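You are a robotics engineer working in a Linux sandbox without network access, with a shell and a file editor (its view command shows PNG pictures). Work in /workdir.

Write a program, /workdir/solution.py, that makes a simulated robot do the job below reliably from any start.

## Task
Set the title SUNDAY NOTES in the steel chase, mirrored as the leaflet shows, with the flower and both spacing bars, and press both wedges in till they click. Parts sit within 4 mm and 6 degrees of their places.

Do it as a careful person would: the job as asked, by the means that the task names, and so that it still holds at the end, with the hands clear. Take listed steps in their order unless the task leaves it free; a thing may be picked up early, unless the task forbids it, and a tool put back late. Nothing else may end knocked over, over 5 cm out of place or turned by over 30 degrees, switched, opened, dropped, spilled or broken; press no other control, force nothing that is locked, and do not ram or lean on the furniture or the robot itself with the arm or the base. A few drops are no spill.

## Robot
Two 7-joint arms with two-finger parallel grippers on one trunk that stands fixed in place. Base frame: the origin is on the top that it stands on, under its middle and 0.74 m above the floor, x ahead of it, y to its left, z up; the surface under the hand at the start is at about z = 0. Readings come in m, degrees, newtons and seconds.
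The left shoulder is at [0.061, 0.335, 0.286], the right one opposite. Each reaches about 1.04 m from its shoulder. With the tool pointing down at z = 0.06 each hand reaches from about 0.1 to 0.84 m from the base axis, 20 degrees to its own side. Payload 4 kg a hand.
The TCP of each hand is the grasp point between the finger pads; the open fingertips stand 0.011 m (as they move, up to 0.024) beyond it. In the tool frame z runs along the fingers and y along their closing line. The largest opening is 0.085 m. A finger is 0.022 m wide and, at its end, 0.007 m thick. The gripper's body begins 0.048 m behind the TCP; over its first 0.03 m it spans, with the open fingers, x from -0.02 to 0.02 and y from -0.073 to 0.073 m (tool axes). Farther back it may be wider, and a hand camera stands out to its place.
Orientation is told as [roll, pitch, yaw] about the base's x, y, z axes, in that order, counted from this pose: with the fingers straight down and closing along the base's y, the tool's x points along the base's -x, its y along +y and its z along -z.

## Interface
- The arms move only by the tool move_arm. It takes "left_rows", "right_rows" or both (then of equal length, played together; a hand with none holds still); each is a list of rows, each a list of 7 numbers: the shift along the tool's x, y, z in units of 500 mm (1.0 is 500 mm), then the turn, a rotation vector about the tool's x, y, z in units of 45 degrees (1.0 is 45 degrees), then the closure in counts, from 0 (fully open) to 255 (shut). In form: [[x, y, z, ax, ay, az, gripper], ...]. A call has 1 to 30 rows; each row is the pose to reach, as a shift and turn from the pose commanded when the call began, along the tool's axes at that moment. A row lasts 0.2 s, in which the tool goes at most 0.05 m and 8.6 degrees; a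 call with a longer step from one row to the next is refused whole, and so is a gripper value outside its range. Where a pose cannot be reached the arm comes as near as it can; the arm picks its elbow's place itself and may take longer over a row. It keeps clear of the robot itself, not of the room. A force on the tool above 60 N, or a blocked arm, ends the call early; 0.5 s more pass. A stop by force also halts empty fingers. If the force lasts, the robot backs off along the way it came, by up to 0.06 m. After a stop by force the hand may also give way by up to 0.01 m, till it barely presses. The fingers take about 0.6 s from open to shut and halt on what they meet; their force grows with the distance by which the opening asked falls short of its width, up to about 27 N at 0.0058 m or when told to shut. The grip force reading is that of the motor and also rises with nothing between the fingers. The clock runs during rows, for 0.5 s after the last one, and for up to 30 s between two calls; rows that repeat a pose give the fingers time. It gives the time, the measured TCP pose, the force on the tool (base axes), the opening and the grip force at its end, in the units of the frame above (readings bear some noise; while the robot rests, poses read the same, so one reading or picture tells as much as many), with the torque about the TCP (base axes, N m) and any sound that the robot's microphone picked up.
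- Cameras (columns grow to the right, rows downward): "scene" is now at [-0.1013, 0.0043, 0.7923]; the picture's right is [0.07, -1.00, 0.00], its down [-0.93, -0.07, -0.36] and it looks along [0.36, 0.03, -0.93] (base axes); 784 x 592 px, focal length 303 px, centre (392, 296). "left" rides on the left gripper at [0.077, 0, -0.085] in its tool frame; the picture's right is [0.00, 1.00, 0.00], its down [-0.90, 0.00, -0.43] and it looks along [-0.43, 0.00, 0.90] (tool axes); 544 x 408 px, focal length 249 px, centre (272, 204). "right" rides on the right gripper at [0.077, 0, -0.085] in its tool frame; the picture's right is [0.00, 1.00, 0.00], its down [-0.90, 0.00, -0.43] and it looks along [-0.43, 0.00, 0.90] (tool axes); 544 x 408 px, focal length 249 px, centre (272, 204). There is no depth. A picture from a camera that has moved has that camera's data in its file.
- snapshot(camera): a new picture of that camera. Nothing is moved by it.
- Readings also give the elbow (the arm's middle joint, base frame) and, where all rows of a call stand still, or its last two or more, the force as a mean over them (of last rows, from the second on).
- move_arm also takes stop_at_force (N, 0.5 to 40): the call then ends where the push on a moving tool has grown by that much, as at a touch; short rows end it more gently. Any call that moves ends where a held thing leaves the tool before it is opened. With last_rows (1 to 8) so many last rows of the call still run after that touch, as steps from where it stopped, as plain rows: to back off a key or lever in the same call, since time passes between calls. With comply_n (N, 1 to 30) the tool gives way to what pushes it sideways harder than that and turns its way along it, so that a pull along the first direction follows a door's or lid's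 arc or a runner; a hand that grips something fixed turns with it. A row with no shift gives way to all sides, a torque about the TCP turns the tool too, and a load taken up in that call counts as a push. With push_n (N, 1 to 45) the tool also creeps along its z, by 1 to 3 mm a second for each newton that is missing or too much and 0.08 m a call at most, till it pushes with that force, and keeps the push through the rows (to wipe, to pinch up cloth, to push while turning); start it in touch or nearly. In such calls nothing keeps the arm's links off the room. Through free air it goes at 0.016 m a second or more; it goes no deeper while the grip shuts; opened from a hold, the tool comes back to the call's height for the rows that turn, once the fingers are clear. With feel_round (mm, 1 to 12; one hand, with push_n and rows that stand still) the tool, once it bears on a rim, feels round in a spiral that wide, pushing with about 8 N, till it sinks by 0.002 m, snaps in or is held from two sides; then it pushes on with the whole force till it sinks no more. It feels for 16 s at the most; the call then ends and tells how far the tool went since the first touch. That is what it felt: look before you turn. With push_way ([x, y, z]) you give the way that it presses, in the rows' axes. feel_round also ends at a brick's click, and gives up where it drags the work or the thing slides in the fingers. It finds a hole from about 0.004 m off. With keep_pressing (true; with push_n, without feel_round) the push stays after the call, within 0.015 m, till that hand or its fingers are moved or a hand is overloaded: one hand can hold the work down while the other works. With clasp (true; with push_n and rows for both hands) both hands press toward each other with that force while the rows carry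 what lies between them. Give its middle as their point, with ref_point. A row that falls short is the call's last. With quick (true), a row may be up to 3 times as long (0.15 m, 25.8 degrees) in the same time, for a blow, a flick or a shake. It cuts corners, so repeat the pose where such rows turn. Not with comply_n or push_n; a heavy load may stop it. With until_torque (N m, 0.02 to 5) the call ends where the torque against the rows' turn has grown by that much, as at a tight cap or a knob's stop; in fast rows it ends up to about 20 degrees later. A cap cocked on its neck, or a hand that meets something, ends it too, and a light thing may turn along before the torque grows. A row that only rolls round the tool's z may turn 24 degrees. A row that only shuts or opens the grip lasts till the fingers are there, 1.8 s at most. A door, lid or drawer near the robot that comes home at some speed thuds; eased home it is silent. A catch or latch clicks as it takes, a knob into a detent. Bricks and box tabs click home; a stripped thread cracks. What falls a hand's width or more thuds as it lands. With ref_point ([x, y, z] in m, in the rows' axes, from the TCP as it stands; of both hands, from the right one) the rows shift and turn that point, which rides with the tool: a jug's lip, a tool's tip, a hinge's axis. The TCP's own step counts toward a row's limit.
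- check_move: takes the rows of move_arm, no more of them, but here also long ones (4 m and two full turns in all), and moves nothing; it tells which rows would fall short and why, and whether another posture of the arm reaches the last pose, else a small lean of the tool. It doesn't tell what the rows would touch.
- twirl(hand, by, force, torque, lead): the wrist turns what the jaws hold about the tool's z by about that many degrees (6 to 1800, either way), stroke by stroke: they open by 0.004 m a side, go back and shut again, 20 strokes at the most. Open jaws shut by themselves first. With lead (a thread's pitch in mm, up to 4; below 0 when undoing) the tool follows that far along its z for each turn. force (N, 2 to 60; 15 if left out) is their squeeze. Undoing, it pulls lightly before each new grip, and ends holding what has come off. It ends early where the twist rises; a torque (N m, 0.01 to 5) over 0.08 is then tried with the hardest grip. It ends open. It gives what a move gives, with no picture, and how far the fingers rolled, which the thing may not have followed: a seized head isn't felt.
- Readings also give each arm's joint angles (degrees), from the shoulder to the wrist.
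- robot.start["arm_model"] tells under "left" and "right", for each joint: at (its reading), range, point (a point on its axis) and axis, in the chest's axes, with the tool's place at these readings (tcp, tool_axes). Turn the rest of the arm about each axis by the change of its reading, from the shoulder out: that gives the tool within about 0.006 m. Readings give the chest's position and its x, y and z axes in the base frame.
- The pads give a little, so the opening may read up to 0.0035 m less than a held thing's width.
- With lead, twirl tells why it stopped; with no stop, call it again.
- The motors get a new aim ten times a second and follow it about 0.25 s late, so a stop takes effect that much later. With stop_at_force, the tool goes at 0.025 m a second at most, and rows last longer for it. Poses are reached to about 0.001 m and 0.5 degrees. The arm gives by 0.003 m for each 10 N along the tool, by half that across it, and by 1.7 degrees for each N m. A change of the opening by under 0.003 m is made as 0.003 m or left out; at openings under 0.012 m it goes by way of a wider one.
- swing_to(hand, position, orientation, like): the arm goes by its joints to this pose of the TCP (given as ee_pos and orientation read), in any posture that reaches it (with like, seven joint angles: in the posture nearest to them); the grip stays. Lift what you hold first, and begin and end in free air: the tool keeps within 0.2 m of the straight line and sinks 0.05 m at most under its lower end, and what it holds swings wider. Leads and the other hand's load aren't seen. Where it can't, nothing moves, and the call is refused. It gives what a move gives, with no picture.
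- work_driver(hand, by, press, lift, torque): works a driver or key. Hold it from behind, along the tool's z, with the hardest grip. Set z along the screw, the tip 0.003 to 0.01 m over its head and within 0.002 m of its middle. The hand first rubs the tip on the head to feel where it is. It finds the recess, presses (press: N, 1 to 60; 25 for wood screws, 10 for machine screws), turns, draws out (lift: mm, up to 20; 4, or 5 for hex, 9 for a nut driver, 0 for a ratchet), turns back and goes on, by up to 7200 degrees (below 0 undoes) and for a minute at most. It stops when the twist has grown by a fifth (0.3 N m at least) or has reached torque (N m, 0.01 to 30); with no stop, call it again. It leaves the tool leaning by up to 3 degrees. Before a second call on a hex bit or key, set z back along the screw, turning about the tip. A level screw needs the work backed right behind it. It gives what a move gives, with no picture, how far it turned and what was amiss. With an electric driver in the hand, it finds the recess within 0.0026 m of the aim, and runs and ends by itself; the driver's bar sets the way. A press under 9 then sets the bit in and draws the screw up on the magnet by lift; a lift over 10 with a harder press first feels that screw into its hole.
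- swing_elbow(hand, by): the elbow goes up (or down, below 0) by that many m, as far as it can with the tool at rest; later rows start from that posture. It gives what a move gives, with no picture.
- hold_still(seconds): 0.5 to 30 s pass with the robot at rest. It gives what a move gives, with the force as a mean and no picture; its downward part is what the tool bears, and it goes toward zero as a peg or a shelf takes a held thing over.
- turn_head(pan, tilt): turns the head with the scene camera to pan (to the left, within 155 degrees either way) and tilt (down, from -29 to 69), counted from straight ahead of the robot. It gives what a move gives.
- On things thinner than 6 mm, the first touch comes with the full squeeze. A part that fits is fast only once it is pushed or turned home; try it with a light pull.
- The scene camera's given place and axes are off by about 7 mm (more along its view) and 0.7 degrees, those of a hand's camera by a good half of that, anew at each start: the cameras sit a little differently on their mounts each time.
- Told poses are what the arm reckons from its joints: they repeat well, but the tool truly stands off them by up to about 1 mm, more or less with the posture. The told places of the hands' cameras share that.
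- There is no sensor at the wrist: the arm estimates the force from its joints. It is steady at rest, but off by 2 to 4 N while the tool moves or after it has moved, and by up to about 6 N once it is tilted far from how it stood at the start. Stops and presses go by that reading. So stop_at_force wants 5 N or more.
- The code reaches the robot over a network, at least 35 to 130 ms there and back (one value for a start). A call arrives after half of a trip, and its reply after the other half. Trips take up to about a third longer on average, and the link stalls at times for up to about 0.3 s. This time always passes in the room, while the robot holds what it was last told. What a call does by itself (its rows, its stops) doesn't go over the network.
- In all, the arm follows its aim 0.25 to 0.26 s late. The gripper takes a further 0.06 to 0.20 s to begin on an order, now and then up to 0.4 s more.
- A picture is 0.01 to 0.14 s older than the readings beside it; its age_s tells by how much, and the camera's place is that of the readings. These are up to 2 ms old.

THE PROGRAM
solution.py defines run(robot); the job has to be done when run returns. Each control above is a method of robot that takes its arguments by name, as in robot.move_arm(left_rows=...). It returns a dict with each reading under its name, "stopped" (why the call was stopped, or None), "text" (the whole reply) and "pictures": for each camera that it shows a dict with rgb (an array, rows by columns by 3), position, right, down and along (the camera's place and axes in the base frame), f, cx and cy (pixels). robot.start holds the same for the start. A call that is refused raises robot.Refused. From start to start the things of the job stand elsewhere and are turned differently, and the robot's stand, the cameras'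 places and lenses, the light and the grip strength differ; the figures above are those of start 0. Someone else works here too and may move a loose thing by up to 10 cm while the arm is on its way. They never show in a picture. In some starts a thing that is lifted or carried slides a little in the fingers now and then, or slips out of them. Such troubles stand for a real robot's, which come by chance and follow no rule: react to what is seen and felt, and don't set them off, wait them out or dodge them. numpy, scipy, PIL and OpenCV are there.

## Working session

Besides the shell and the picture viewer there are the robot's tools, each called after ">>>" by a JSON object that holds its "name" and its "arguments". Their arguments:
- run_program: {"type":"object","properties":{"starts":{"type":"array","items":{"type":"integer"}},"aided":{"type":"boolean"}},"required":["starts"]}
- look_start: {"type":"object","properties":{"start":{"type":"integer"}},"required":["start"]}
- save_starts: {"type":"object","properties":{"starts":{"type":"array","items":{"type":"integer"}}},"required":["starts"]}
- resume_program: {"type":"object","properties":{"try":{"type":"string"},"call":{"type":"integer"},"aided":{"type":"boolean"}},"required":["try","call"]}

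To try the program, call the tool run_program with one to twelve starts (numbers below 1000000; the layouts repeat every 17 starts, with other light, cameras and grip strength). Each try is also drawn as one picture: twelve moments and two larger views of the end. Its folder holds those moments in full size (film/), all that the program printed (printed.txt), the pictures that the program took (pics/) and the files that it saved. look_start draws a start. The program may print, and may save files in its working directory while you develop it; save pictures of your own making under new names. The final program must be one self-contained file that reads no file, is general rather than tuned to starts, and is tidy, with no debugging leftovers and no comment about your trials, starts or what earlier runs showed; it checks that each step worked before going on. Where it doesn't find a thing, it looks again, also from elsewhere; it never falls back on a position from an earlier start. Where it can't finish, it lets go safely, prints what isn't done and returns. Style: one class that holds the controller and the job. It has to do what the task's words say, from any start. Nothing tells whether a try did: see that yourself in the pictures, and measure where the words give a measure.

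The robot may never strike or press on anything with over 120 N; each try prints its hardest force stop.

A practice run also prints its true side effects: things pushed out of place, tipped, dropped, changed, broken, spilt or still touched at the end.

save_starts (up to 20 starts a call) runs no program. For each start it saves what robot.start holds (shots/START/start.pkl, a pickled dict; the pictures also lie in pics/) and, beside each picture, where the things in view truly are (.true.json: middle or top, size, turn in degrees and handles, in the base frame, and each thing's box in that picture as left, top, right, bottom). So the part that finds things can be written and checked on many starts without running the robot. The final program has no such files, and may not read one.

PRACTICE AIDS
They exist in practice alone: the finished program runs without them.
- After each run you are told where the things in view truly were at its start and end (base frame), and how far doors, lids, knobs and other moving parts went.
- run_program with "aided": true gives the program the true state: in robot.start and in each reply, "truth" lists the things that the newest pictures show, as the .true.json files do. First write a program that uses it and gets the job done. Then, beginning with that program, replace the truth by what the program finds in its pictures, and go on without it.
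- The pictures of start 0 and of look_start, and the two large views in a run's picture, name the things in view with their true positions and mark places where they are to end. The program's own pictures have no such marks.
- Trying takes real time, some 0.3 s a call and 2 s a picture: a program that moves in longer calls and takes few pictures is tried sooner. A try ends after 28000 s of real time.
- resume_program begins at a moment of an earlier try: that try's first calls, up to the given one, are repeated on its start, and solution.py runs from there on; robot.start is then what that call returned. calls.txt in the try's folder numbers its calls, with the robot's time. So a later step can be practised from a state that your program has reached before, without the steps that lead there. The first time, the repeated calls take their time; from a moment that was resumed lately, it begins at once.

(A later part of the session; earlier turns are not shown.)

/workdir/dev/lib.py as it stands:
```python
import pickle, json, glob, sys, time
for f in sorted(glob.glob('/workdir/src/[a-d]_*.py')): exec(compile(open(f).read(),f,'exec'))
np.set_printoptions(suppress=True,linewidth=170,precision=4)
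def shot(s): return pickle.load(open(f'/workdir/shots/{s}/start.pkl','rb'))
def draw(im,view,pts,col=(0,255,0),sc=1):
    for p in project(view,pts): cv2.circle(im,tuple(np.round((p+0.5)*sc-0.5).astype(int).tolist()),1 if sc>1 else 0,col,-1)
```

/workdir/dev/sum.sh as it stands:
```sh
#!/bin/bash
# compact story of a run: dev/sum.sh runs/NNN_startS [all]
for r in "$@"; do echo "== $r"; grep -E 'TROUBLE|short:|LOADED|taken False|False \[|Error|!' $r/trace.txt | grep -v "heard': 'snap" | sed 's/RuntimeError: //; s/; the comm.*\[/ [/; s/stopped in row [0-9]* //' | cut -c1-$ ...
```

```bash
cd /workdir && cp dev/final_candidate5.py solution.py && W=330 dev/sum.sh runs/075_*; for r in runs/075_*; do grep -B6 -A3 "short:" $r/trace.txt | cut -c1-330 | head -50; done
```

```text
== runs/075_start40026
     short: [-5.   0.4  1.6] [ 33.7  32.2 -21.7 129.   31.6  29.8   8.3] [-2.3  6.9  1. ] []
     short: [ 5.  -1.7 -1.9] [  70.7   58.8  -22.    57.8   19.5   62.6 -100.2] [ 1.1 -2.1 -1.9] [('right hand out of reach, approached as far as the arm can', "row 2 (row 2: the arm would meet the robot's body; short by 0.006 m and 4.0 degrees)")]
 458 TROUBLE the arm fell short ['advance', 'take', 'take', 'go']
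     short: [ 0.5  3.7 -7. ] [  67.6   56.6  -27.    61.4   22.4   61.2 -102. ] [ 0.9 -0.6 -1.7] [('right hand out of reach, approached as far as the arm can', "row 2 (row 2: the arm would meet the robot's body; short by 0.008 m and 2.0 degrees)")]
 477 TROUBLE the arm fell short ['advance', 'take', 'take', 'go']
 500    ! move_arm (right hand): the force on the tool changed by as muc 
 604    ! move_arm (left hand): the force on the tool changed by as much 
 687    ! move_arm (left hand): the force on the tool changed by as much 
 827    ! move_arm (left hand): the force on the tool changed by as much 
== runs/075_start90210
 298 TROUBLE the bar is not in the left hand ['advance', 'take', 'take', 'check_grip']
 337    ! move_arm (left hand): the force on the tool changed by as much 
     short: [ -1.8 -13.8  -8.3] [ 71.1  59.6 -21.3  51.6  15.5  68.  -97.3] [ 0.2 -0.4  1.3] [('right hand out of reach, approached as far as the arm can', "row 2 (row 2: the arm would meet the robot's body; short by 0.017 m and 3.0 degrees)")]
 462 TROUBLE the arm fell short ['advance', 'take', 'take', 'go']
     short: [  0.8 -12.3 -10.3] [ 70.4  58.5 -22.2  54.1  16.9  65.8 -98.2] [0.  0.1 0.2] [('right hand out of reach, approached as far as the arm can', "row 2 (row 2: the arm would meet the robot's body; short by 0.016 m and 2.0 degrees)")]
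 468 TROUBLE the arm fell short ['advance', 'take', 'take', 'go']
 668    ! move_arm (left hand): the force on the tool changed by as much 
 771    ! move_arm (left hand): the held thing left the tool; the comma 
 771 TROUBLE (left hand): the held thing left the tool ['advance', 'put_aside', 'put_aside', 'sweep_to', 'go']
 827    ! move_arm (left hand): the force on the tool changed by as much 
 857    ! move_arm (left hand): the force on the tool changed by as much 
 322     at [-3.8 -8.4 15.4] [-0.2  0.2  0.1] force [ 1.7 -0.8  0.6]
 323     at [-3.7 -1.6 15.5] [-0.2  0.2  0.1] force [ 0.7 -1.8 -0.4]
 325     felt [-4.   0.1 15.6] 0.06 force [ 1.2 -8.3  1.5]
 326     at [-4.2 -0.1 16.3] [ 0.  -0.1  0.1] force [ 0.6 -1.  -0.1]
 326     at [-4.4 -0.2  8.1] [-0.1  6.   0.1] force [ 0.7 -1.4  0.4]
 327     at [-1.7 -0.7  7.2] [0.  5.6 0.1] force [ 0.8 -1.6  0.1]
     short: [-5.   0.4  1.6] [ 33.7  32.2 -21.7 129.   31.6  29.8   8.3] [-2.3  6.9  1. ] []
 330     felt [ 0.6 -0.5  5.9] -0.00 force [-6.9 -2.3  1. ]
 331     at [ 0.6 -0.3  2.8] [-0.2  2.6  0.2] force [ 0.3 -3.   0.6]
 334   let go [ 0.6 -0.3  2.8] [-0.2  2.6  0.2] force [ 0.3 -3.   0.6]
--
 432   v61 chase [ 0.7 -1.5 -0.2] 0.07
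 441   let go [-1.6 -0.2  0.7] [-0.2  0.4 -0.1] force [-0.6 -3.8 -0.4]
 442   v62 sits E True [-0.4 -0.1 -0.5] [ 0.5  0.1 -0.4] 0.92 0.86
 448   swing  left 5 s
 455 take S right [-277.2  -97.6   12.7] SET lean 10 cost 1.9
 455   v63: wedge wedge * S bar?
     short: [ 5.  -1.7 -1.9] [  70.7   58.8  -22.    57.8   19.5   62.6 -100.2] [ 1.1 -2.1 -1.9] [('right hand out of reach, approached as far as the arm can', "row 2 (row 2: the arm would meet the robot's body; short by 0.006 m and 4.0 degrees)")]
 458 TROUBLE RuntimeError: the arm fell short ['advance', 'take', 'take', 'go']
 459 examine S [-275.3  -91.3   14.5] 1
 467   v65: wedge wedge * S bar?
 475 take S right [-275.6  -93.7   12.7] SET lean 10 cost 2.0
 475   v66: wedge wedge * S bar? block?
     short: [ 0.5  3.7 -7. ] [  67.6   56.6  -27.    61.4   22.4   61.2 -102. ] [ 0.9 -0.6 -1.7] [('right hand out of reach, approached as far as the arm can', "row 2 (row 2: the arm would meet the robot's body; short by 0.008 m and 2.0 degrees)")]
 477 TROUBLE RuntimeError: the arm fell short ['advance', 'take', 'take', 'go']
 482 take S right [-275.6  -93.7   12.7] MOVE lean 30 cost 2.1
 482   v67: wedge wedge * S bar? block?
 437   v64 chase [ 0.1 -2.  -0.4] 0.30
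 445   let go [-0.5 -0.   0.9] [-0.3 -0.1  0.2] force [-0.8 -0.3  1.4]
 446   v65 sits E True [ 0.3 -0.1 -0.3] [ 0.2  0.6 -0.5] 0.92 0.86
 451   swing  left 4 s
 459 take S right [-276.6  -96.5   11.1] SET lean 10 cost 1.8
 459   v66: wedge wedge * S bar?
     short: [ -1.8 -13.8  -8.3] [ 71.1  59.6 -21.3  51.6  15.5  68.  -97.3] [ 0.2 -0.4  1.3] [('right hand out of reach, approached as far as the arm can', "row 2 (row 2: the arm would meet the robot's body; short by 0.017 m and 3.0 degrees)")]
 462 TROUBLE RuntimeError: the arm fell short ['advance', 'take', 'take', 'go']
 467 take S right [-276.6  -96.5   11.1] SET lean 10 cost 1.6
 467   v67: wedge wedge * S bar?
     short: [  0.8 -12.3 -10.3] [ 70.4  58.5 -22.2  54.1  16.9  65.8 -98.2] [0.  0.1 0.2] [('right hand out of reach, approached as far as the arm can', "row 2 (row 2: the arm would meet the robot's body; short by 0.016 m and 2.0 degrees)")]
 468 TROUBLE RuntimeError: the arm fell short ['advance', 'take', 'take', 'go']
 474 take S right [-276.6  -96.5   11.1] MOVE lean 30 cost 2.0
 474   v68: wedge wedge * S bar?
```

```bash
cd /workdir && cmp solution.py runs/074_start40026/solution.py && cmp solution.py runs/073_start40013/solution.py && echo identical; grep -n "#" solution.py | cut -c1-150; grep -n -i "print(\|^import\|^from\|^class" solution.py
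```

```text
identical
19:# The robot.
22:# The elbow picks its own way: it is given this much room, and may stray so far for each degree that a joint turns.
27:# Edges of one half of the open gripper that its camera sees (tool frame).
35:# The chase, and the table that it is screwed to (chase frame).
41:# Colours: mixes of the logarithms of red, green and blue, each relative to the table's colour.
45:# The parts; '*' is the flower.
55:# The turns from standing face up to the ways in which a part whose sign does not show may rest.
59:# Parts are sought on a chart of the table; they are told apart from so many pixels a metre on.
63:# Handling.
70:# Outlines of the raised signs as seen from above, in tenths of a millimetre; holes follow after a slash.
102:# ---------------------------------------------------------------- geometry
183:# ---------------------------------------------------------------- arm and gripper
316:# ---------------------------------------------------------------- places and grasps
472:# ---------------------------------------------------------------- pictures
681:# ---------------------------------------------------------------- finding parts
1077:# ---------------------------------------------------------------- controller and job
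1099:    # ------------------------------------------------------------ controls
1183:    # ------------------------------------------------------------ free space
1253:    # ------------------------------------------------------------ ways through the air
1409:    # ------------------------------------------------------------ looking
1599:    # ------------------------------------------------------------ choosing grasps
1730:    # ------------------------------------------------------------ taking and putting down
1839:    # ------------------------------------------------------------ setting
1979:    # ------------------------------------------------------------ the job
7:from functools import cache, partial
8:from itertools import chain, islice, product
9:from types import SimpleNamespace as Record
11:import cv2
12:import numpy as np
13:from numpy.linalg import inv, norm
14:from scipy.ndimage import map_coordinates
15:from scipy.spatial.transform import Rotation
1079:class Typesetter:
2115:            print('Trouble:', trouble)
2140:        print('Not set: ' + ', '.join(undone) if undone else 'The title is set, and both wedges have clicked.')
```

>>> {"name": "run_program", "arguments": {"starts": [204311,315872,426003,537194,648265,759346,860427,971508,182639,293710,304891,415962]}}

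```text
start 204311: the program ran to its end; ended at 933 s after 606 calls; force stops 0; side effects: none; picture: runs/076_start204311/film.png
truly, at the start (base frame, m): letter s block middle [0.304, -0.089, 0.012], turned -135.0 degrees; letter u block middle [0.911, -0.065, 0.012], turned 60.0 degrees; letter n block middle [0.578, 0.047, 0.016], turned 98.0 degrees; letter d block middle [0.709, 0.169, 0.012], turned -137.0 degrees; letter a block middle [0.646, 0.162, 0.012], turned 92.0 degrees; letter y block middle [0.503, -0.093, 0.012], turned 108.0 degrees; spacing bar middle [0.907, -0.127, 0.007], turned -174.0 degrees; letter n block middle [0.727, 0.292, 0.012], turned -43.0 degrees; letter o block middle [0.451, -0.08, 0.012], turned -161.0 degrees; letter t block middle [0.436, 0.236, 0.012], turned 148.0 degrees; letter e block middle [0.893, 0.021, 0.017], turned 109.0 degrees; letter s block middle [1.016, 0.064, 0.012], turned 89.0 degrees; flower block middle [0.248, 0.12, 0.017], turned 37.0 degrees; spacing bar middle [0.163, -0.073, 0.007], turned 58.0 degrees; locking wedge middle [0.366, -0.143, 0.009], turned 128.0 degrees; locking wedge middle [0.65, -0.083, 0.009], turned 99.0 degrees
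truly, at the end (base frame, m): letter s block middle [0.532, 0.01, 0.016], turned -180.0 degrees; letter u block middle [0.553, 0.01, 0.016], turned 180.0 degrees; letter n block middle [0.577, 0.01, 0.016], turned 180.0 degrees; letter d block middle [0.6, 0.01, 0.016], turned 180.0 degrees; letter a block middle [0.623, 0.01, 0.016], turned 180.0 degrees; letter y block middle [0.647, 0.01, 0.016], turned 180.0 degrees; spacing bar middle [0.6, 0.035, 0.011], turned 0.0 degrees; letter n block middle [0.537, 0.061, 0.016], turned 180.0 degrees; letter o block middle [0.56, 0.061, 0.016], turned 180.0 degrees; letter t block middle [0.583, 0.06, 0.016], turned 180.0 degrees; letter e block middle [0.604, 0.06, 0.016], turned 180.0 degrees; letter s block middle [0.624, 0.061, 0.016], turned 180.0 degrees; flower block middle [0.646, 0.061, 0.016], turned 0.0 degrees; spacing bar middle [0.6, 0.086, 0.011], turned 180.0 degrees; locking wedge middle [0.668, 0.061, 0.021], turned 180.0 degrees; locking wedge middle [0.668, 0.011, 0.021], turned 0.0 degrees
The title is set, and both wedges have clicked.

start 315872: the program ran to its end; ended at 887 s after 570 calls; force stops 0; side effects: none; picture: runs/076_start315872/film.png
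truly, at the start (base frame, m): letter s block middle [0.582, -0.215, 0.012], turned 176.0 degrees; letter u block middle [0.405, 0.13, 0.012], turned 110.0 degrees; letter n block middle [0.182, -0.341, 0.012], turned -177.0 degrees; letter d block middle [0.188, 0.056, 0.012], turned 139.0 degrees; letter a block middle [0.453, 0.297, 0.012], turned 167.0 degrees; letter y block middle [0.133, -0.221, 0.012], turned 165.0 degrees; spacing bar middle [0.317, 0.495, 0.007], turned -59.0 degrees; letter n block middle [0.273, 0.254, 0.017], turned 66.0 degrees; letter o block middle [0.302, -0.403, 0.012], turned -174.0 degrees; letter t block middle [0.194, -0.039, 0.012], turned -37.0 degrees; letter e block middle [0.316, 0.105, 0.016], turned 131.0 degrees; letter s block middle [0.46, 0.196, 0.012], turned -153.0 degrees; flower block middle [0.381, -0.178, 0.017], turned 136.0 degrees; spacing bar middle [0.423, -0.024, 0.007], turned 123.0 degrees; locking wedge middle [0.485, 0.086, 0.009], turned -171.0 degrees; locking wedge middle [0.349, 0.195, 0.009], turned -176.0 degrees
truly, at the end (base frame, m): letter s block middle [0.34, -0.018, 0.016], turned -90.0 degrees; letter u block middle [0.34, 0.003, 0.016], turned -90.0 degrees; letter n block middle [0.289, -0.014, 0.016], turned -90.0 degrees; letter d block middle [0.34, 0.051, 0.016], turned -90.0 degrees; letter a block middle [0.34, 0.073, 0.016], turned -90.0 degrees; letter y block middle [0.34, 0.096, 0.016], turned -90.0 degrees; spacing bar middle [0.264, 0.05, 0.011], turned -90.0 degrees; letter n block middle [0.34, 0.027, 0.016], turned -90.0 degrees; letter o block middle [0.289, 0.01, 0.016], turned -90.0 degrees; letter t block middle [0.289, 0.032, 0.016], turned -90.0 degrees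; letter e block middle [0.289, 0.053, 0.016], turned -90.0 degrees; letter s block middle [0.289, 0.073, 0.016], turned -90.0 degrees; flower block middle [0.289, 0.095, 0.016], turned -90.0 degrees; spacing bar middle [0.314, 0.05, 0.011], turned 90.0 degrees; locking wedge middle [0.289, 0.118, 0.021], turned -90.0 degrees; locking wedge middle [0.339, 0.118, 0.021], turned -90.0 degrees
Trouble: stopped in row 12 (right hand): the held thing left the tool; the commanded pose is now the measured one
The title is set, and both wedges have clicked.

start 426003: the program ran to its end; ended at 840 s after 543 calls; force stops 0; side effects: none; picture: runs/076_start426003/film.png
truly, at the start (base frame, m): letter s block middle [0.333, -0.353, 0.009], turned 76.0 degrees; letter u block middle [0.505, 0.194, 0.012], turned -69.0 degrees; letter n block middle [0.365, -0.082, 0.012], turned -123.0 degrees; letter d block middle [0.448, 0.206, 0.012], turned 96.0 degrees; letter a block middle [0.17, 0.143, 0.012], turned -103.0 degrees; letter y block middle [0.49, -0.057, 0.012], turned -158.0 degrees; spacing bar middle [0.291, 0.188, 0.007], turned -163.0 degrees; letter n block middle [0.512, 0.429, 0.012], turned 119.0 degrees; letter o block middle [0.115, -0.163, 0.012], turned 104.0 degrees; letter t block middle [0.336, -0.196, 0.017], turned 6.0 degrees; letter e block middle [0.468, 0.355, 0.012], turned 88.0 degrees; letter s block middle [0.331, 0.351, 0.017], turned -56.0 degrees; flower block middle [0.256, -0.306, 0.017], turned 19.0 degrees; spacing bar middle [0.474, -0.216, 0.007], turned 132.0 degrees; locking wedge middle [0.188, 0.016, 0.009], turned -130.0 degrees; locking wedge middle [0.518, 0.293, 0.009], turned 154.0 degrees
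truly, at the end (base frame, m): letter s block middle [0.29, 0.072, 0.016], turned -90.0 degrees; letter u block middle [0.34, 0.003, 0.016], turned -90.0 degrees; letter n block middle [0.34, 0.027, 0.016], turned -90.0 degrees; letter d block middle [0.34, 0.05, 0.016], turned -90.0 degrees; letter a block middle [0.34, 0.073, 0.016], turned -90.0 degrees; letter y block middle [0.34, 0.097, 0.016], turned -90.0 degrees; spacing bar middle [0.315, 0.05, 0.011], turned 90.0 degrees; letter n block middle [0.289, -0.015, 0.016], turned -90.0 degrees; letter o block middle [0.289, 0.009, 0.016], turned -90.0 degrees; letter t block middle [0.289, 0.032, 0.016], turned -90.0 degrees; letter e block middle [0.289, 0.053, 0.016], turned -90.0 degrees; letter s block middle [0.34, -0.018, 0.016], turned -90.0 degrees; flower block middle [0.29, 0.095, 0.016], turned 90.0 degrees; spacing bar middle [0.264, 0.05, 0.011], turned 90.0 degrees; locking wedge middle [0.339, 0.118, 0.021], turned -90.0 degrees; locking wedge middle [0.289, 0.118, 0.021], turned -90.0 degrees
The title is set, and both wedges have clicked.

start 537194: the program ran to its end; ended at 918 s after 585 calls; force stops 0; side effects: none; picture: runs/076_start537194/film.png
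truly, at the start (base frame, m): letter s block middle [0.479, -0.058, 0.012], turned 136.0 degrees; letter u block middle [0.083, 0.205, 0.012], turned -23.0 degrees; letter n block middle [0.026, -0.162, 0.012], turned -42.0 degrees; letter d block middle [0.306, 0.424, 0.017], turned 113.0 degrees; letter a block middle [0.213, 0.38, 0.017], turned 5.0 degrees; letter y block middle [0.189, -0.034, 0.017], turned 87.0 degrees; spacing bar middle [0.26, 0.291, 0.007], turned 178.0 degrees; letter n block middle [0.403, 0.503, 0.012], turned -47.0 degrees; letter o block middle [0.139, 0.025, 0.012], turned 28.0 degrees; letter t block middle [0.24, 0.11, 0.016], turned 167.0 degrees; letter s block middle [0.119, 0.141, 0.012], turned 104.0 degrees; flower block middle [0.403, -0.026, 0.012], turned 2.0 degrees; spacing bar middle [0.33, -0.304, 0.007], turned -9.0 degrees; locking wedge middle [0.385, -0.166, 0.009], turned 31.0 degrees; locking wedge middle [0.076, 0.089, 0.009], turned 9.0 degrees; leaflet middle [0.6, 0.218, 0.133], turned -90.0 degrees
truly, at the end (base frame, m): letter s block middle [0.29, 0.082, 0.016], turned -90.0 degrees; letter u block middle [0.29, 0.103, 0.016], turned -90.0 degrees; letter n block middle [0.24, 0.085, 0.016], turned -90.0 degrees; letter d block middle [0.29, 0.15, 0.016], turned -90.0 degrees; letter a block middle [0.29, 0.173, 0.016], turned -90.0 degrees; letter y block middle [0.29, 0.196, 0.016], turned -90.0 degrees; spacing bar middle [0.265, 0.15, 0.011], turned 90.0 degrees; letter n block middle [0.29, 0.127, 0.016], turned -90.0 degrees; letter o block middle [0.24, 0.109, 0.016], turned 90.0 degrees; letter t block middle [0.24, 0.132, 0.016], turned -90.0 degrees; letter e block middle [0.24, 0.153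, 0.016], turned -90.0 degrees; letter s block middle [0.24, 0.172, 0.016], turned -90.0 degrees; flower block middle [0.24, 0.194, 0.016], turned -90.0 degrees; spacing bar middle [0.214, 0.15, 0.011], turned 90.0 degrees; locking wedge middle [0.239, 0.218, 0.021], turned 90.0 degrees; locking wedge middle [0.289, 0.218, 0.021], turned -90.0 degrees
The title is set, and both wedges have clicked.

start 648265: the program ran to its end; ended at 930 s after 592 calls; force stops 0; side effects: none; picture: runs/076_start648265/film.png
truly, at the start (base frame, m): letter s block middle [0.04, 0.109, 0.012], turned 32.0 degrees; letter u block middle [0.552, -0.065, 0.012], turned -77.0 degrees; letter n block middle [0.204, 0.02, 0.017], turned -73.0 degrees; letter d block middle [0.912, 0.028, 0.014], turned -61.0 degrees; letter a block middle [0.728, -0.07, 0.012], turned -80.0 degrees; letter y block middle [0.186, -0.068, 0.012], turned 46.0 degrees; spacing bar middle [0.658, 0.248, 0.007], turned 170.0 degrees; letter n block middle [0.813, 0.024, 0.017], turned -166.0 degrees; letter o block middle [0.361, -0.12, 0.012], turned 91.0 degrees; letter t block middle [0.545, -0.147, 0.012], turned 17.0 degrees; letter e block middle [0.745, 0.094, 0.017], turned -132.0 degrees; letter s block middle [0.87, -0.111, 0.012], turned -97.0 degrees; flower block middle [0.106, 0.025, 0.015], turned 114.0 degrees; spacing bar middle [0.359, -0.066, 0.007], turned 5.0 degrees; locking wedge middle [0.198, -0.131, 0.009], turned -134.0 degrees; locking wedge middle [0.616, 0.166, 0.009], turned -36.0 degrees
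truly, at the end (base frame, m): letter s block middle [0.433, 0.01, 0.016], turned -180.0 degrees; letter u block middle [0.454, 0.01, 0.016], turned 180.0 degrees; letter n block middle [0.478, 0.01, 0.016], turned 180.0 degrees; letter d block middle [0.501, 0.01, 0.016], turned 180.0 degrees; letter a block middle [0.524, 0.01, 0.016], turned 180.0 degrees; letter y block middle [0.547, 0.01, 0.016], turned 180.0 degrees; spacing bar middle [0.5, 0.086, 0.011], turned 0.0 degrees; letter n block middle [0.435, 0.061, 0.016], turned 180.0 degrees; letter o block middle [0.459, 0.06, 0.016], turned 180.0 degrees; letter t block middle [0.482, 0.06, 0.016], turned 180.0 degrees; letter e block middle [0.504, 0.06, 0.016], turned 180.0 degrees; letter s block middle [0.523, 0.061, 0.016], turned 180.0 degrees; flower block middle [0.546, 0.06, 0.016], turned 0.0 degrees; spacing bar middle [0.5, 0.035, 0.011], turned 0.0 degrees; locking wedge middle [0.568, 0.011, 0.021], turned -180.0 degrees; locking wedge middle [0.568, 0.061, 0.021], turned 0.0 degrees
Trouble: stopped in row 11 (right hand): the held thing left the tool; the commanded pose is now the measured one
Trouble: stopped in row 13 (right hand): the held thing left the tool; the commanded pose is now the measured one
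The title is set, and both wedges have clicked.

start 759346: the program ran to its end; ended at 849 s after 566 calls; force stops 0; side effects: none; picture: runs/076_start759346/film.png
truly, at the start (base frame, m): letter s block middle [0.215, -0.091, 0.012], turned 85.0 degrees; letter u block middle [0.484, -0.053, 0.012], turned -82.0 degrees; letter n block middle [0.038, 0.13, 0.012], turned 36.0 degrees; letter d block middle [0.712, 0.233, 0.012], turned 7.0 degrees; letter a block middle [0.944, 0.031, 0.012], turned 152.0 degrees; letter y block middle [0.221, -0.143, 0.012], turned -95.0 degrees; spacing bar middle [0.843, -0.178, 0.007], turned -61.0 degrees; letter n block middle [0.668, -0.085, 0.015], turned -148.0 degrees; letter o block middle [0.101, -0.071, 0.012], turned -64.0 degrees; letter t block middle [0.537, 0.022, 0.016], turned 37.0 degrees; letter e block middle [0.719, 0.083, 0.017], turned 111.0 degrees; letter s block middle [0.776, 0.046, 0.017], turned 112.0 degrees; flower block middle [0.252, 0.207, 0.012], turned -111.0 degrees; spacing bar middle [0.374, -0.067, 0.007], turned 72.0 degrees; locking wedge middle [0.567, -0.097, 0.009], turned -56.0 degrees; locking wedge middle [0.471, 0.21, 0.009], turned 122.0 degrees
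truly, at the end (base frame, m): letter s block middle [0.432, 0.01, 0.016], turned -180.0 degrees; letter u block middle [0.453, 0.01, 0.016], turned 180.0 degrees; letter n block middle [0.436, 0.06, 0.016], turned 180.0 degrees; letter d block middle [0.5, 0.01, 0.016], turned 180.0 degrees; letter a block middle [0.523, 0.01, 0.016], turned 180.0 degrees; letter y block middle [0.546, 0.01, 0.016], turned 180.0 degrees; spacing bar middle [0.5, 0.086, 0.011], turned 180.0 degrees; letter n block middle [0.477, 0.01, 0.016], turned 180.0 degrees; letter o block middle [0.46, 0.06, 0.016], turned 180.0 degrees; letter t block middle [0.483, 0.061, 0.016], turned -180.0 degrees; letter e block middle [0.504, 0.061, 0.016], turned -180.0 degrees; letter s block middle [0.523, 0.06, 0.016], turned -180.0 degrees; flower block middle [0.545, 0.061, 0.016], turned -180.0 degrees; spacing bar middle [0.5, 0.035, 0.011], turned 0.0 degrees; locking wedge middle [0.568, 0.011, 0.021], turned 0.0 degrees; locking wedge middle [0.568, 0.061, 0.021], turned 0.0 degrees
The title is set, and both wedges have clicked.

start 860427: the program ran to its end; ended at 829 s after 419 calls; force stops 0; side effects: none; picture: runs/076_start860427/film.png
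truly, at the start (base frame, m): letter s block middle [0.137, 0.055, 0.012], turned -140.0 degrees; letter u block middle [0.194, 0.253, 0.012], turned 152.0 degrees; letter n block middle [0.169, -0.21, 0.012], turned -96.0 degrees; letter y block middle [0.579, -0.15, 0.012], turned 9.0 degrees; spacing bar middle [0.521, 0.447, 0.007], turned -129.0 degrees; letter n block middle [0.262, 0.358, 0.017], turned 108.0 degrees; letter o block middle [0.318, -0.135, 0.017], turned -45.0 degrees; letter t block middle [0.136, 0.123, 0.012], turned 155.0 degrees; letter e block middle [0.299, 0.159, 0.016], turned 113.0 degrees; letter s block middle [0.186, 0.317, 0.012], turned 63.0 degrees; flower block middle [0.152, -0.125, 0.012], turned -64.0 degrees; spacing bar middle [0.433, -0.255, 0.007], turned -114.0 degrees; locking wedge middle [0.429, 0.101, 0.009], turned -176.0 degrees; locking wedge middle [0.405, 0.212, 0.009], turned 96.0 degrees; leaflet middle [0.609, 0.115, 0.133], turned -103.0 degrees; type board middle [0.305, -0.125, 0.003], turned -90.0 degrees
truly, at the end (base frame, m): letter s block middle [0.339, 0.082, 0.016], turned -90.0 degrees; letter u block middle [0.339, 0.103, 0.016], turned -90.0 degrees; letter n block middle [0.169, -0.21, 0.012], turned -96.0 degrees; letter d block middle [0.263, 0.027, 0.011], turned -153.0 degrees; letter a block middle [0.1, 0.461, 0.012], turned 145.0 degrees; letter y block middle [0.579, -0.15, 0.012], turned 9.0 degrees; spacing bar middle [0.521, 0.447, 0.007], turned -129.0 degrees; letter n block middle [0.34, 0.127, 0.016], turned -90.0 degrees; letter o block middle [0.318, -0.135, 0.017], turned -45.0 degrees; letter t block middle [0.136, 0.123, 0.012], turned 155.0 degrees; letter e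 block middle [0.232, 0.01, 0.012], turned 92.0 degrees; letter s block middle [0.186, 0.317, 0.012], turned 63.0 degrees; flower block middle [0.152, -0.125, 0.012], turned -64.0 degrees; spacing bar middle [0.433, -0.255, 0.007], turned -114.0 degrees; locking wedge middle [0.429, 0.101, 0.009], turned -176.0 degrees; locking wedge middle [0.405, 0.212, 0.009], turned 96.0 degrees
Trouble: stopped in row 7 (left hand): the held thing left the tool; the commanded pose is now the measured one
Trouble: the D is nowhere to be seen
Trouble: the D is nowhere to be seen
Not set: D, A, Y, spacing bar, N, O, T, E, S, flower, spacing bar, wedge, wedge

start 971508: the program ran to its end; ended at 932 s after 588 calls; force stops 0; side effects: none; picture: runs/076_start971508/film.png
truly, at the start (base frame, m): letter s block middle [0.238, -0.361, 0.017], turned 5.0 degrees; letter u block middle [0.305, -0.041, 0.016], turned 49.0 degrees; letter n block middle [0.229, -0.189, 0.012], turned -111.0 degrees; letter d block middle [0.196, 0.051, 0.012], turned -126.0 degrees; letter a block middle [0.297, 0.156, 0.017], turned 99.0 degrees; letter y block middle [0.445, -0.19, 0.012], turned 90.0 degrees; spacing bar middle [0.239, 0.366, 0.007], turned -167.0 degrees; letter n block middle [0.476, 0.257, 0.012], turned -86.0 degrees; letter o block middle [0.496, -0.052, 0.012], turned 13.0 degrees; letter t block middle [0.408, -0.09, 0.012], turned -4.0 degrees; letter e block middle [0.44, -0.031, 0.012], turned -126.0 degrees; letter s block middle [0.176, -0.106, 0.012], turned -13.0 degrees; flower block middle [0.497, -0.231, 0.012], turned -59.0 degrees; spacing bar middle [0.539, -0.33, 0.007], turned 135.0 degrees; locking wedge middle [0.114, 0.0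, 0.009], turned 26.0 degrees; locking wedge middle [0.452, 0.078, 0.009], turned 179.0 degrees
truly, at the end (base frame, m): letter s block middle [0.29, -0.028, 0.016], turned -90.0 degrees; letter u block middle [0.34, -0.097, 0.016], turned -90.0 degrees; letter n block middle [0.34, -0.073, 0.016], turned -90.0 degrees; letter d block middle [0.34, -0.05, 0.016], turned -90.0 degrees; letter a block middle [0.34, -0.027, 0.016], turned -90.0 degrees; letter y block middle [0.34, -0.004, 0.016], turned -90.0 degrees; spacing bar middle [0.315, -0.05, 0.011], turned 90.0 degrees; letter n block middle [0.29, -0.115, 0.016], turned -90.0 degrees; letter o block middle [0.29, -0.091, 0.016], turned 90.0 degrees; letter t block middle [0.29, -0.068, 0.016], turned -90.0 degrees; letter e block middle [0.29, -0.047, 0.016], turned -90.0 degrees; letter s block middle [0.34, -0.118, 0.016], turned -90.0 degrees; flower block middle [0.29, -0.004, 0.016], turned -90.0 degrees; spacing bar middle [0.264, -0.05, 0.011], turned 90.0 degrees; locking wedge middle [0.289, 0.018, 0.021], turned -90.0 degrees; locking wedge middle [0.339, 0.018, 0.021], turned 90.0 degrees
Trouble: the N is not in the left hand
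Trouble: the arm fell short
Trouble: the arm fell short
Trouble: the * has shifted in the hand
The title is set, and both wedges have clicked.

start 182639: the program ran to its end; ended at 839 s after 560 calls; force stops 0; side effects: none; picture: runs/076_start182639/film.png
truly, at the start (base frame, m): letter s block middle [0.164, -0.047, 0.012], turned 82.0 degrees; letter u block middle [0.429, 0.102, 0.012], turned 83.0 degrees; letter n block middle [0.25, 0.004, 0.016], turned -22.0 degrees; letter d block middle [0.223, 0.487, 0.015], turned -77.0 degrees; letter a block middle [0.325, 0.176, 0.012], turned -96.0 degrees; letter y block middle [0.464, -0.067, 0.012], turned -25.0 degrees; spacing bar middle [0.525, 0.368, 0.007], turned 125.0 degrees; letter n block middle [0.312, 0.279, 0.015], turned -136.0 degrees; letter o block middle [0.403, -0.105, 0.012], turned 42.0 degrees; letter t block middle [0.387, -0.049, 0.012], turned -28.0 degrees; letter e block middle [0.423, 0.173, 0.012], turned -133.0 degrees; letter s block middle [0.161, 0.326, 0.015], turned 168.0 degrees; flower block middle [0.101, -0.115, 0.012], turned -137.0 degrees; spacing bar middle [0.449, -0.256, 0.007], turned 114.0 degrees; locking wedge middle [0.371, 0.038, 0.009], turned 18.0 degrees; locking wedge middle [0.103, 0.065, 0.009], turned 41.0 degrees
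truly, at the end (base frame, m): letter s block middle [0.29, -0.018, 0.016], turned -90.0 degrees; letter u block middle [0.29, 0.003, 0.016], turned -90.0 degrees; letter n block middle [0.29, 0.027, 0.016], turned -90.0 degrees; letter d block middle [0.29, 0.05, 0.016], turned -90.0 degrees; letter a block middle [0.29, 0.073, 0.016], turned -90.0 degrees; letter y block middle [0.29, 0.096, 0.016], turned -90.0 degrees; spacing bar middle [0.214, 0.05, 0.011], turned 90.0 degrees; letter n block middle [0.24, -0.014, 0.016], turned -90.0 degrees; letter o block middle [0.24, 0.01, 0.016], turned 90.0 degrees; letter t block middle [0.239, 0.032, 0.016], turned -90.0 degrees; letter e block middle [0.239, 0.054, 0.016], turned -90.0 degrees; letter s block middle [0.239, 0.073, 0.016], turned -90.0 degrees; flower block middle [0.239, 0.095, 0.016], turned -90.0 degrees; spacing bar middle [0.265, 0.05, 0.011], turned 90.0 degrees; locking wedge middle [0.289, 0.118, 0.021], turned 90.0 degrees; locking wedge middle [0.239, 0.118, 0.021], turned 90.0 degrees
Trouble: the arm fell short
Trouble: the arm fell short
The title is set, and both wedges have clicked.

start 293710: the program ran to its end; ended at 683 s after 464 calls; force stops 0; side effects: none; picture: runs/076_start293710/film.png
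truly, at the start (base frame, m): letter s block middle [0.264, -0.196, 0.012], turned 20.0 degrees; letter u block middle [0.225, 0.17, 0.012], turned -74.0 degrees; letter n block middle [0.144, -0.181, 0.012], turned -118.0 degrees; letter d block middle [0.534, 0.401, 0.012], turned 100.0 degrees; letter a block middle [0.398, 0.183, 0.012], turned 122.0 degrees; letter y block middle [0.274, -0.288, 0.012], turned -33.0 degrees; spacing bar middle [0.462, 0.304, 0.007], turned -133.0 degrees; letter n block middle [0.149, 0.01, 0.012], turned 65.0 degrees; letter o block middle [0.312, -0.077, 0.014], turned 30.0 degrees; letter t block middle [0.436, 0.067, 0.012], turned 9.0 degrees; letter e block middle [0.325, 0.446, 0.014], turned -144.0 degrees; letter s block middle [0.152, 0.244, 0.012], turned -128.0 degrees; flower block middle [0.309, -0.353, 0.012], turned -7.0 degrees; spacing bar middle [0.45, -0.049, 0.007], turned 128.0 degrees; locking wedge middle [0.41, 0.126, 0.009], turned -76.0 degrees; locking wedge middle [0.488, 0.145, 0.009], turned 40.0 degrees
truly, at the end (base frame, m): letter s block middle [0.29, 0.072, 0.016], turned -90.0 degrees; letter u block middle [0.34, 0.003, 0.016], turned -90.0 degrees; letter n block middle [0.29, -0.015, 0.016], turned -90.0 degrees; letter d block middle [0.34, 0.05, 0.016], turned -90.0 degrees; letter a block middle [0.34, 0.073, 0.016], turned -90.0 degrees; letter y block middle [0.34, 0.096, 0.016], turned -90.0 degrees; spacing bar middle [0.315, 0.05, 0.011], turned -90.0 degrees; letter n block middle [0.34, 0.027, 0.016], turned -90.0 degrees; letter o block middle [0.29, 0.009, 0.016], turned 90.0 degrees; letter t block middle [0.29, 0.032, 0.016], turned -90.0 degrees; letter e block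 middle [0.29, 0.053, 0.016], turned -90.0 degrees; letter s block middle [0.34, -0.018, 0.016], turned -90.0 degrees; flower block middle [0.29, 0.095, 0.016], turned 90.0 degrees; spacing bar middle [0.264, 0.05, 0.011], turned 90.0 degrees; locking wedge middle [0.339, 0.118, 0.021], turned -90.0 degrees; locking wedge middle [0.289, 0.118, 0.021], turned 91.0 degrees
The title is set, and both wedges have clicked.

start 304891: the program ran to its end; ended at 1049 s after 661 calls; force stops 0; side effects: none; picture: runs/076_start304891/film.png
truly, at the start (base frame, m): letter s block middle [0.497, 0.116, 0.012], turned 99.0 degrees; letter u block middle [0.136, 0.181, 0.012], turned 37.0 degrees; letter n block middle [0.198, 0.178, 0.012], turned 81.0 degrees; letter d block middle [0.454, 0.279, 0.012], turned -62.0 degrees; letter a block middle [0.408, 0.21, 0.012], turned 75.0 degrees; letter y block middle [0.11, 0.04, 0.012], turned -57.0 degrees; spacing bar middle [0.434, 0.414, 0.007], turned -95.0 degrees; letter n block middle [0.226, 0.52, 0.017], turned -110.0 degrees; letter o block middle [0.166, 0.098, 0.012], turned 46.0 degrees; letter t block middle [0.527, -0.125, 0.012], turned -139.0 degrees; letter s block middle [0.512, 0.416, 0.012], turned 120.0 degrees; flower block middle [0.399, -0.296, 0.012], turned -107.0 degrees; spacing bar middle [0.437, -0.115, 0.007], turned -90.0 degrees; locking wedge middle [0.485, 0.193, 0.009], turned -62.0 degrees; locking wedge middle [0.481, 0.0, 0.009], turned -84.0 degrees; leaflet middle [0.637, 0.133, 0.133], turned -93.0 degrees
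truly, at the end (base frame, m): letter s block middle [0.34, 0.082, 0.016], turned -90.0 degrees; letter u block middle [0.34, 0.103, 0.016], turned -90.0 degrees; letter n block middle [0.339, 0.127, 0.016], turned -90.0 degrees; letter d block middle [0.339, 0.15, 0.016], turned -90.0 degrees; letter a block middle [0.34, 0.173, 0.016], turned -90.0 degrees; letter y block middle [0.34, 0.197, 0.016], turned -90.0 degrees; spacing bar middle [0.263, 0.15, 0.011], turned 90.0 degrees; letter n block middle [0.289, 0.085, 0.016], turned -90.0 degrees; letter o block middle [0.289, 0.109, 0.016], turned 90.0 degrees; letter t block middle [0.289, 0.132, 0.016], turned -90.0 degrees; letter e block middle [0.289, 0.153, 0.016], turned -90.0 degrees; letter s block middle [0.289, 0.172, 0.016], turned -90.0 degrees; flower block middle [0.288, 0.194, 0.016], turned 90.0 degrees; spacing bar middle [0.314, 0.15, 0.011], turned -90.0 degrees; locking wedge middle [0.339, 0.218, 0.021], turned 90.0 degrees; locking wedge middle [0.289, 0.218, 0.021], turned -90.0 degrees
Trouble: stopped in row 9 (right hand): the held thing left the tool; the commanded pose is now the measured one
Trouble: stopped in row 6 (right hand): the held thing left the tool; the commanded pose is now the measured one
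Trouble: stopped in row 10 (right hand): the held thing left the tool; the commanded pose is now the measured one
Trouble: stopped in row 7 (right hand): the force on the tool changed by as much as was asked; the commanded pose now lies on the row's line, as far along as the tool got
Trouble: stopped in row 5 (right hand): the held thing left the tool; the commanded pose is now the measured one
The title is set, and both wedges have clicked.

start 415962: the program ran to its end; ended at 1399 s after 864 calls; force stops 0; side effects: none; picture: runs/076_start415962/film.png
truly, at the start (base frame, m): letter s block middle [0.137, 0.055, 0.012], turned -140.0 degrees; letter u block middle [0.194, 0.253, 0.012], turned 152.0 degrees; letter n block middle [0.169, -0.21, 0.012], turned -96.0 degrees; letter y block middle [0.58, -0.149, 0.012], turned 9.0 degrees; spacing bar middle [0.52, 0.448, 0.007], turned -129.0 degrees; letter n block middle [0.262, 0.358, 0.017], turned 108.0 degrees; letter o block middle [0.318, -0.135, 0.017], turned -45.0 degrees; letter t block middle [0.136, 0.123, 0.012], turned 155.0 degrees; letter e block middle [0.299, 0.159, 0.016], turned 113.0 degrees; letter s block middle [0.186, 0.317, 0.012], turned 63.0 degrees; flower block middle [0.152, -0.125, 0.012], turned -64.0 degrees; spacing bar middle [0.433, -0.254, 0.007], turned -114.0 degrees; locking wedge middle [0.429, 0.101, 0.009], turned -176.0 degrees; locking wedge middle [0.405, 0.212, 0.009], turned 96.0 degrees; leaflet middle [0.609, 0.116, 0.133], turned -103.0 degrees; type board middle [0.305, -0.125, 0.003], turned -90.0 degrees
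truly, at the end (base frame, m): letter s block middle [0.289, 0.173, 0.016], turned -90.0 degrees; letter u block middle [0.34, 0.103, 0.016], turned -90.0 degrees; letter n block middle [0.34, 0.127, 0.016], turned -90.0 degrees; letter d block middle [0.34, 0.15, 0.016], turned -90.0 degrees; letter a block middle [0.34, 0.173, 0.016], turned -90.0 degrees; letter y block middle [0.34, 0.197, 0.016], turned -90.0 degrees; spacing bar middle [0.314, 0.15, 0.011], turned -90.0 degrees; letter n block middle [0.289, 0.086, 0.016], turned -90.0 degrees; letter o block middle [0.289, 0.109, 0.016], turned -90.0 degrees; letter t block middle [0.289, 0.132, 0.016], turned -90.0 degrees; letter e block middle [0.289, 0.153, 0.016], turned -90.0 degrees; letter s block middle [0.34, 0.082, 0.016], turned -90.0 degrees; flower block middle [0.29, 0.195, 0.016], turned -90.0 degrees; spacing bar middle [0.264, 0.15, 0.011], turned 90.0 degrees; locking wedge middle [0.289, 0.218, 0.021], turned 90.0 degrees; locking wedge middle [0.339, 0.218, 0.021], turned 90.0 degrees
Trouble: stopped in row 5 (right hand): the held thing left the tool; the commanded pose is now the measured one
The title is set, and both wedges have clicked.
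```

```bash
cd /workdir && cat dev/offl.py dev/u76.py dev/mont.py; ls runs/076_start860427/pics | grep png | tr '\n' ' '; grep -c . runs/076_start860427/calls.txt
```

```text
exec(open('/workdir/dev/lib.py').read())
def plain_views(run,start):
    """views of an unaided try from its pics"""
    S=shot(start); sc=make_view(S['pictures']['scene']); sc.cover=[]
    pts=grid(np.arange(0,0.55,.015),np.arange(-0.3,0.3,.015),[0])
    sc.logs=sc.logs-table_colour(sc,pts); chase=find_chase(sc)
    mounts,cols,offs={}, {}, {}
    for h in HANDS:
        v=make_view(S['pictures'][h]); v.tool=v.pose@inv(CAMERA_MOUNT); offs[h]=np.array(S[h+'_ee_pos'])-v.tool[:3,3]; v.tool[:3,3]+=offs[h]
        mounts[h]=camera_mount(v)[0]; v.pose=v.tool@mounts[h]; v.cover=gripper_boxes(v.tool,FULL_OPENING)
        axes=[np.arange(l+.015,hh,.015) for l,hh in zip(*TABLE)]
        cols[h]=table_colour(v,mapped(chase,grid(*axes,[0])))
    out={}
    for f in sorted(glob.glob(f'/workdir/runs/{run}/pics/*.json')):
        n,h=f.split('/')[-1][:-5].split('_')
        if h=='scene' or n=='000': continue
        p=json.load(open(f)); p['rgb']=cv2.imread(f[:-4]+'png')[...,::-1]
        v=make_view(p); v.tool=v.pose@inv(CAMERA_MOUNT); v.tool[:3,3]+=offs[h]; v.pose=v.tool@mounts[h]; v.cover=gripper_boxes(v.tool,0.05); v.logs=v.logs-cols[h]; v.rgb=p['rgb']; v.camera=h
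        out[int(n)]=v
    return chase,out
import sys, os, glob
src=''.join(open(f).read() for f in sorted(glob.glob('/workdir/src/[a-y]_*.py')))
exec(compile(src,'solution.py','exec'))
m=open('/workdir/dev/mock.py').read(); exec(m[m.index('class Mock'):m.index("if __name__")])
o=open('/workdir/dev/offl.py').read(); exec(o[o.index('def plain_views'):])
import pickle, json, time
def shot(s): return pickle.load(open(f'/workdir/shots/{s}/start.pkl','rb'))
np.set_printoptions(suppress=True,linewidth=170,precision=2)
r=Mock(40007); d=Typesetter(r); S=shot(40007)
d.scan(S['pictures']['scene'])
chase,V=plain_views('069_start40007',40007)
T=shift(0.305,0.15,0)@turn('z',-90)
def show(p): o=offset(T,p); return o[:3]*1e3,np.degrees(o[3:])
if __name__=='__main__':
  print('colour',{h:0 for h in HANDS})
  for n in (9,15):
    v=V[n]; v.cover=[*d.trunk_boxes(),*gripper_boxes(v.tool,FULL_OPENING)]; f=find_chase(v); print(n,v.camera,*show(f),*show(d.fit_chase(v,f,0.004)))
    for g in (f,T):
      p,s=fit_edges([v],chase_edges,g,np.array([0.004, 0.002, 0.0003, 0.002, 0.002, 0.004]),(4,3,2,2)); print('   ',*show(p),s)
  for n in sorted(V):
    v=V[n]
    if v.camera=='left' and n<420 and in_sight(v,'bar',T)>0.5:
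      p,s=fit_edges([v],chase_edges,T,np.array([0.004, 0.002, 0.0003, 0.002, 0.002, 0.004]),(4,3,2,2)); print(n,*show(p),'%.2f'%s)
import sys,cv2,numpy as np,glob
run=sys.argv[1]; tiles=[]
for n in sys.argv[2:]:
    f=glob.glob(f'/workdir/runs/{run}/pics/{n}*.png')[0]
    im=cv2.imread(f)
    if 'scene' in f: im=cv2.resize(im[240:510,212:572],(544,408),interpolation=cv2.INTER_CUBIC)
    im=np.clip(im*(120/np.median(im)),0,255).astype(np.uint8)
    cv2.putText(im,f.split('/')[-1],(5,22),0,0.7,(0,255,255),2); tiles.append(im)
while len(tiles)%3: tiles.append(tiles[0]*0)
cv2.imwrite('/workdir/dev/m1.png',np.vstack([np.hstack(tiles[i:i+3]) for i in range(0,len(tiles),3)]))
000_left.png 000_right.png 000_scene.png 005_scene.png 009_left.png 015_right.png 019_right.png 023_right.png 026_right.png 030_right.png 034_right.png 037_right.png 054_right.png 056_right.png 065_right.png 074_right.png 078_right.png 080_right.png 090_right.png 099_right.png 102_right.png 105_right.png 114_right.png 123_right.png 127_right.png 130_right.png 134_right.png 138_right.png 143_right.png 147_right.png 154_left.png 157_left.png 172_left.png 176_left.png 179_left.png 182_left.png 186_left.png 188_left.png 204_left.png 207_left.png 210_left.png 213_left.png 217_left.png 219_left.png 233_left.png 236_left.png 239_left.png 250_left.png 254_left.png 257_scene.png 260_left.png 264_left.png 267_left.png 270_left.png 277_right.png 280_right.png 284_right.png 287_right.png 290_right.png 296_left.png 299_left.png 304_right.png 310_left.png 314_left.png 319_right.png 323_right.png 326_right.png 332_left.png 337_left.png 341_left.png 344_left.png 347_left.png 350_left.png 356_right.png 359_scene.png 362_left.png 365_left.png 369_left.png 372_left.png 378_right.png 381_right.png 385_right.png 388_right.png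 391_right.png 396_left.png 401_left.png 404_left.png 408_left.png 413_right.png 416_right.png 421_left.png 425_left.png 429_left.png 433_left.png 438_left.png 441_left.png 445_left.png 449_left.png 454_right.png 460_left.png 466_right.png 419
```

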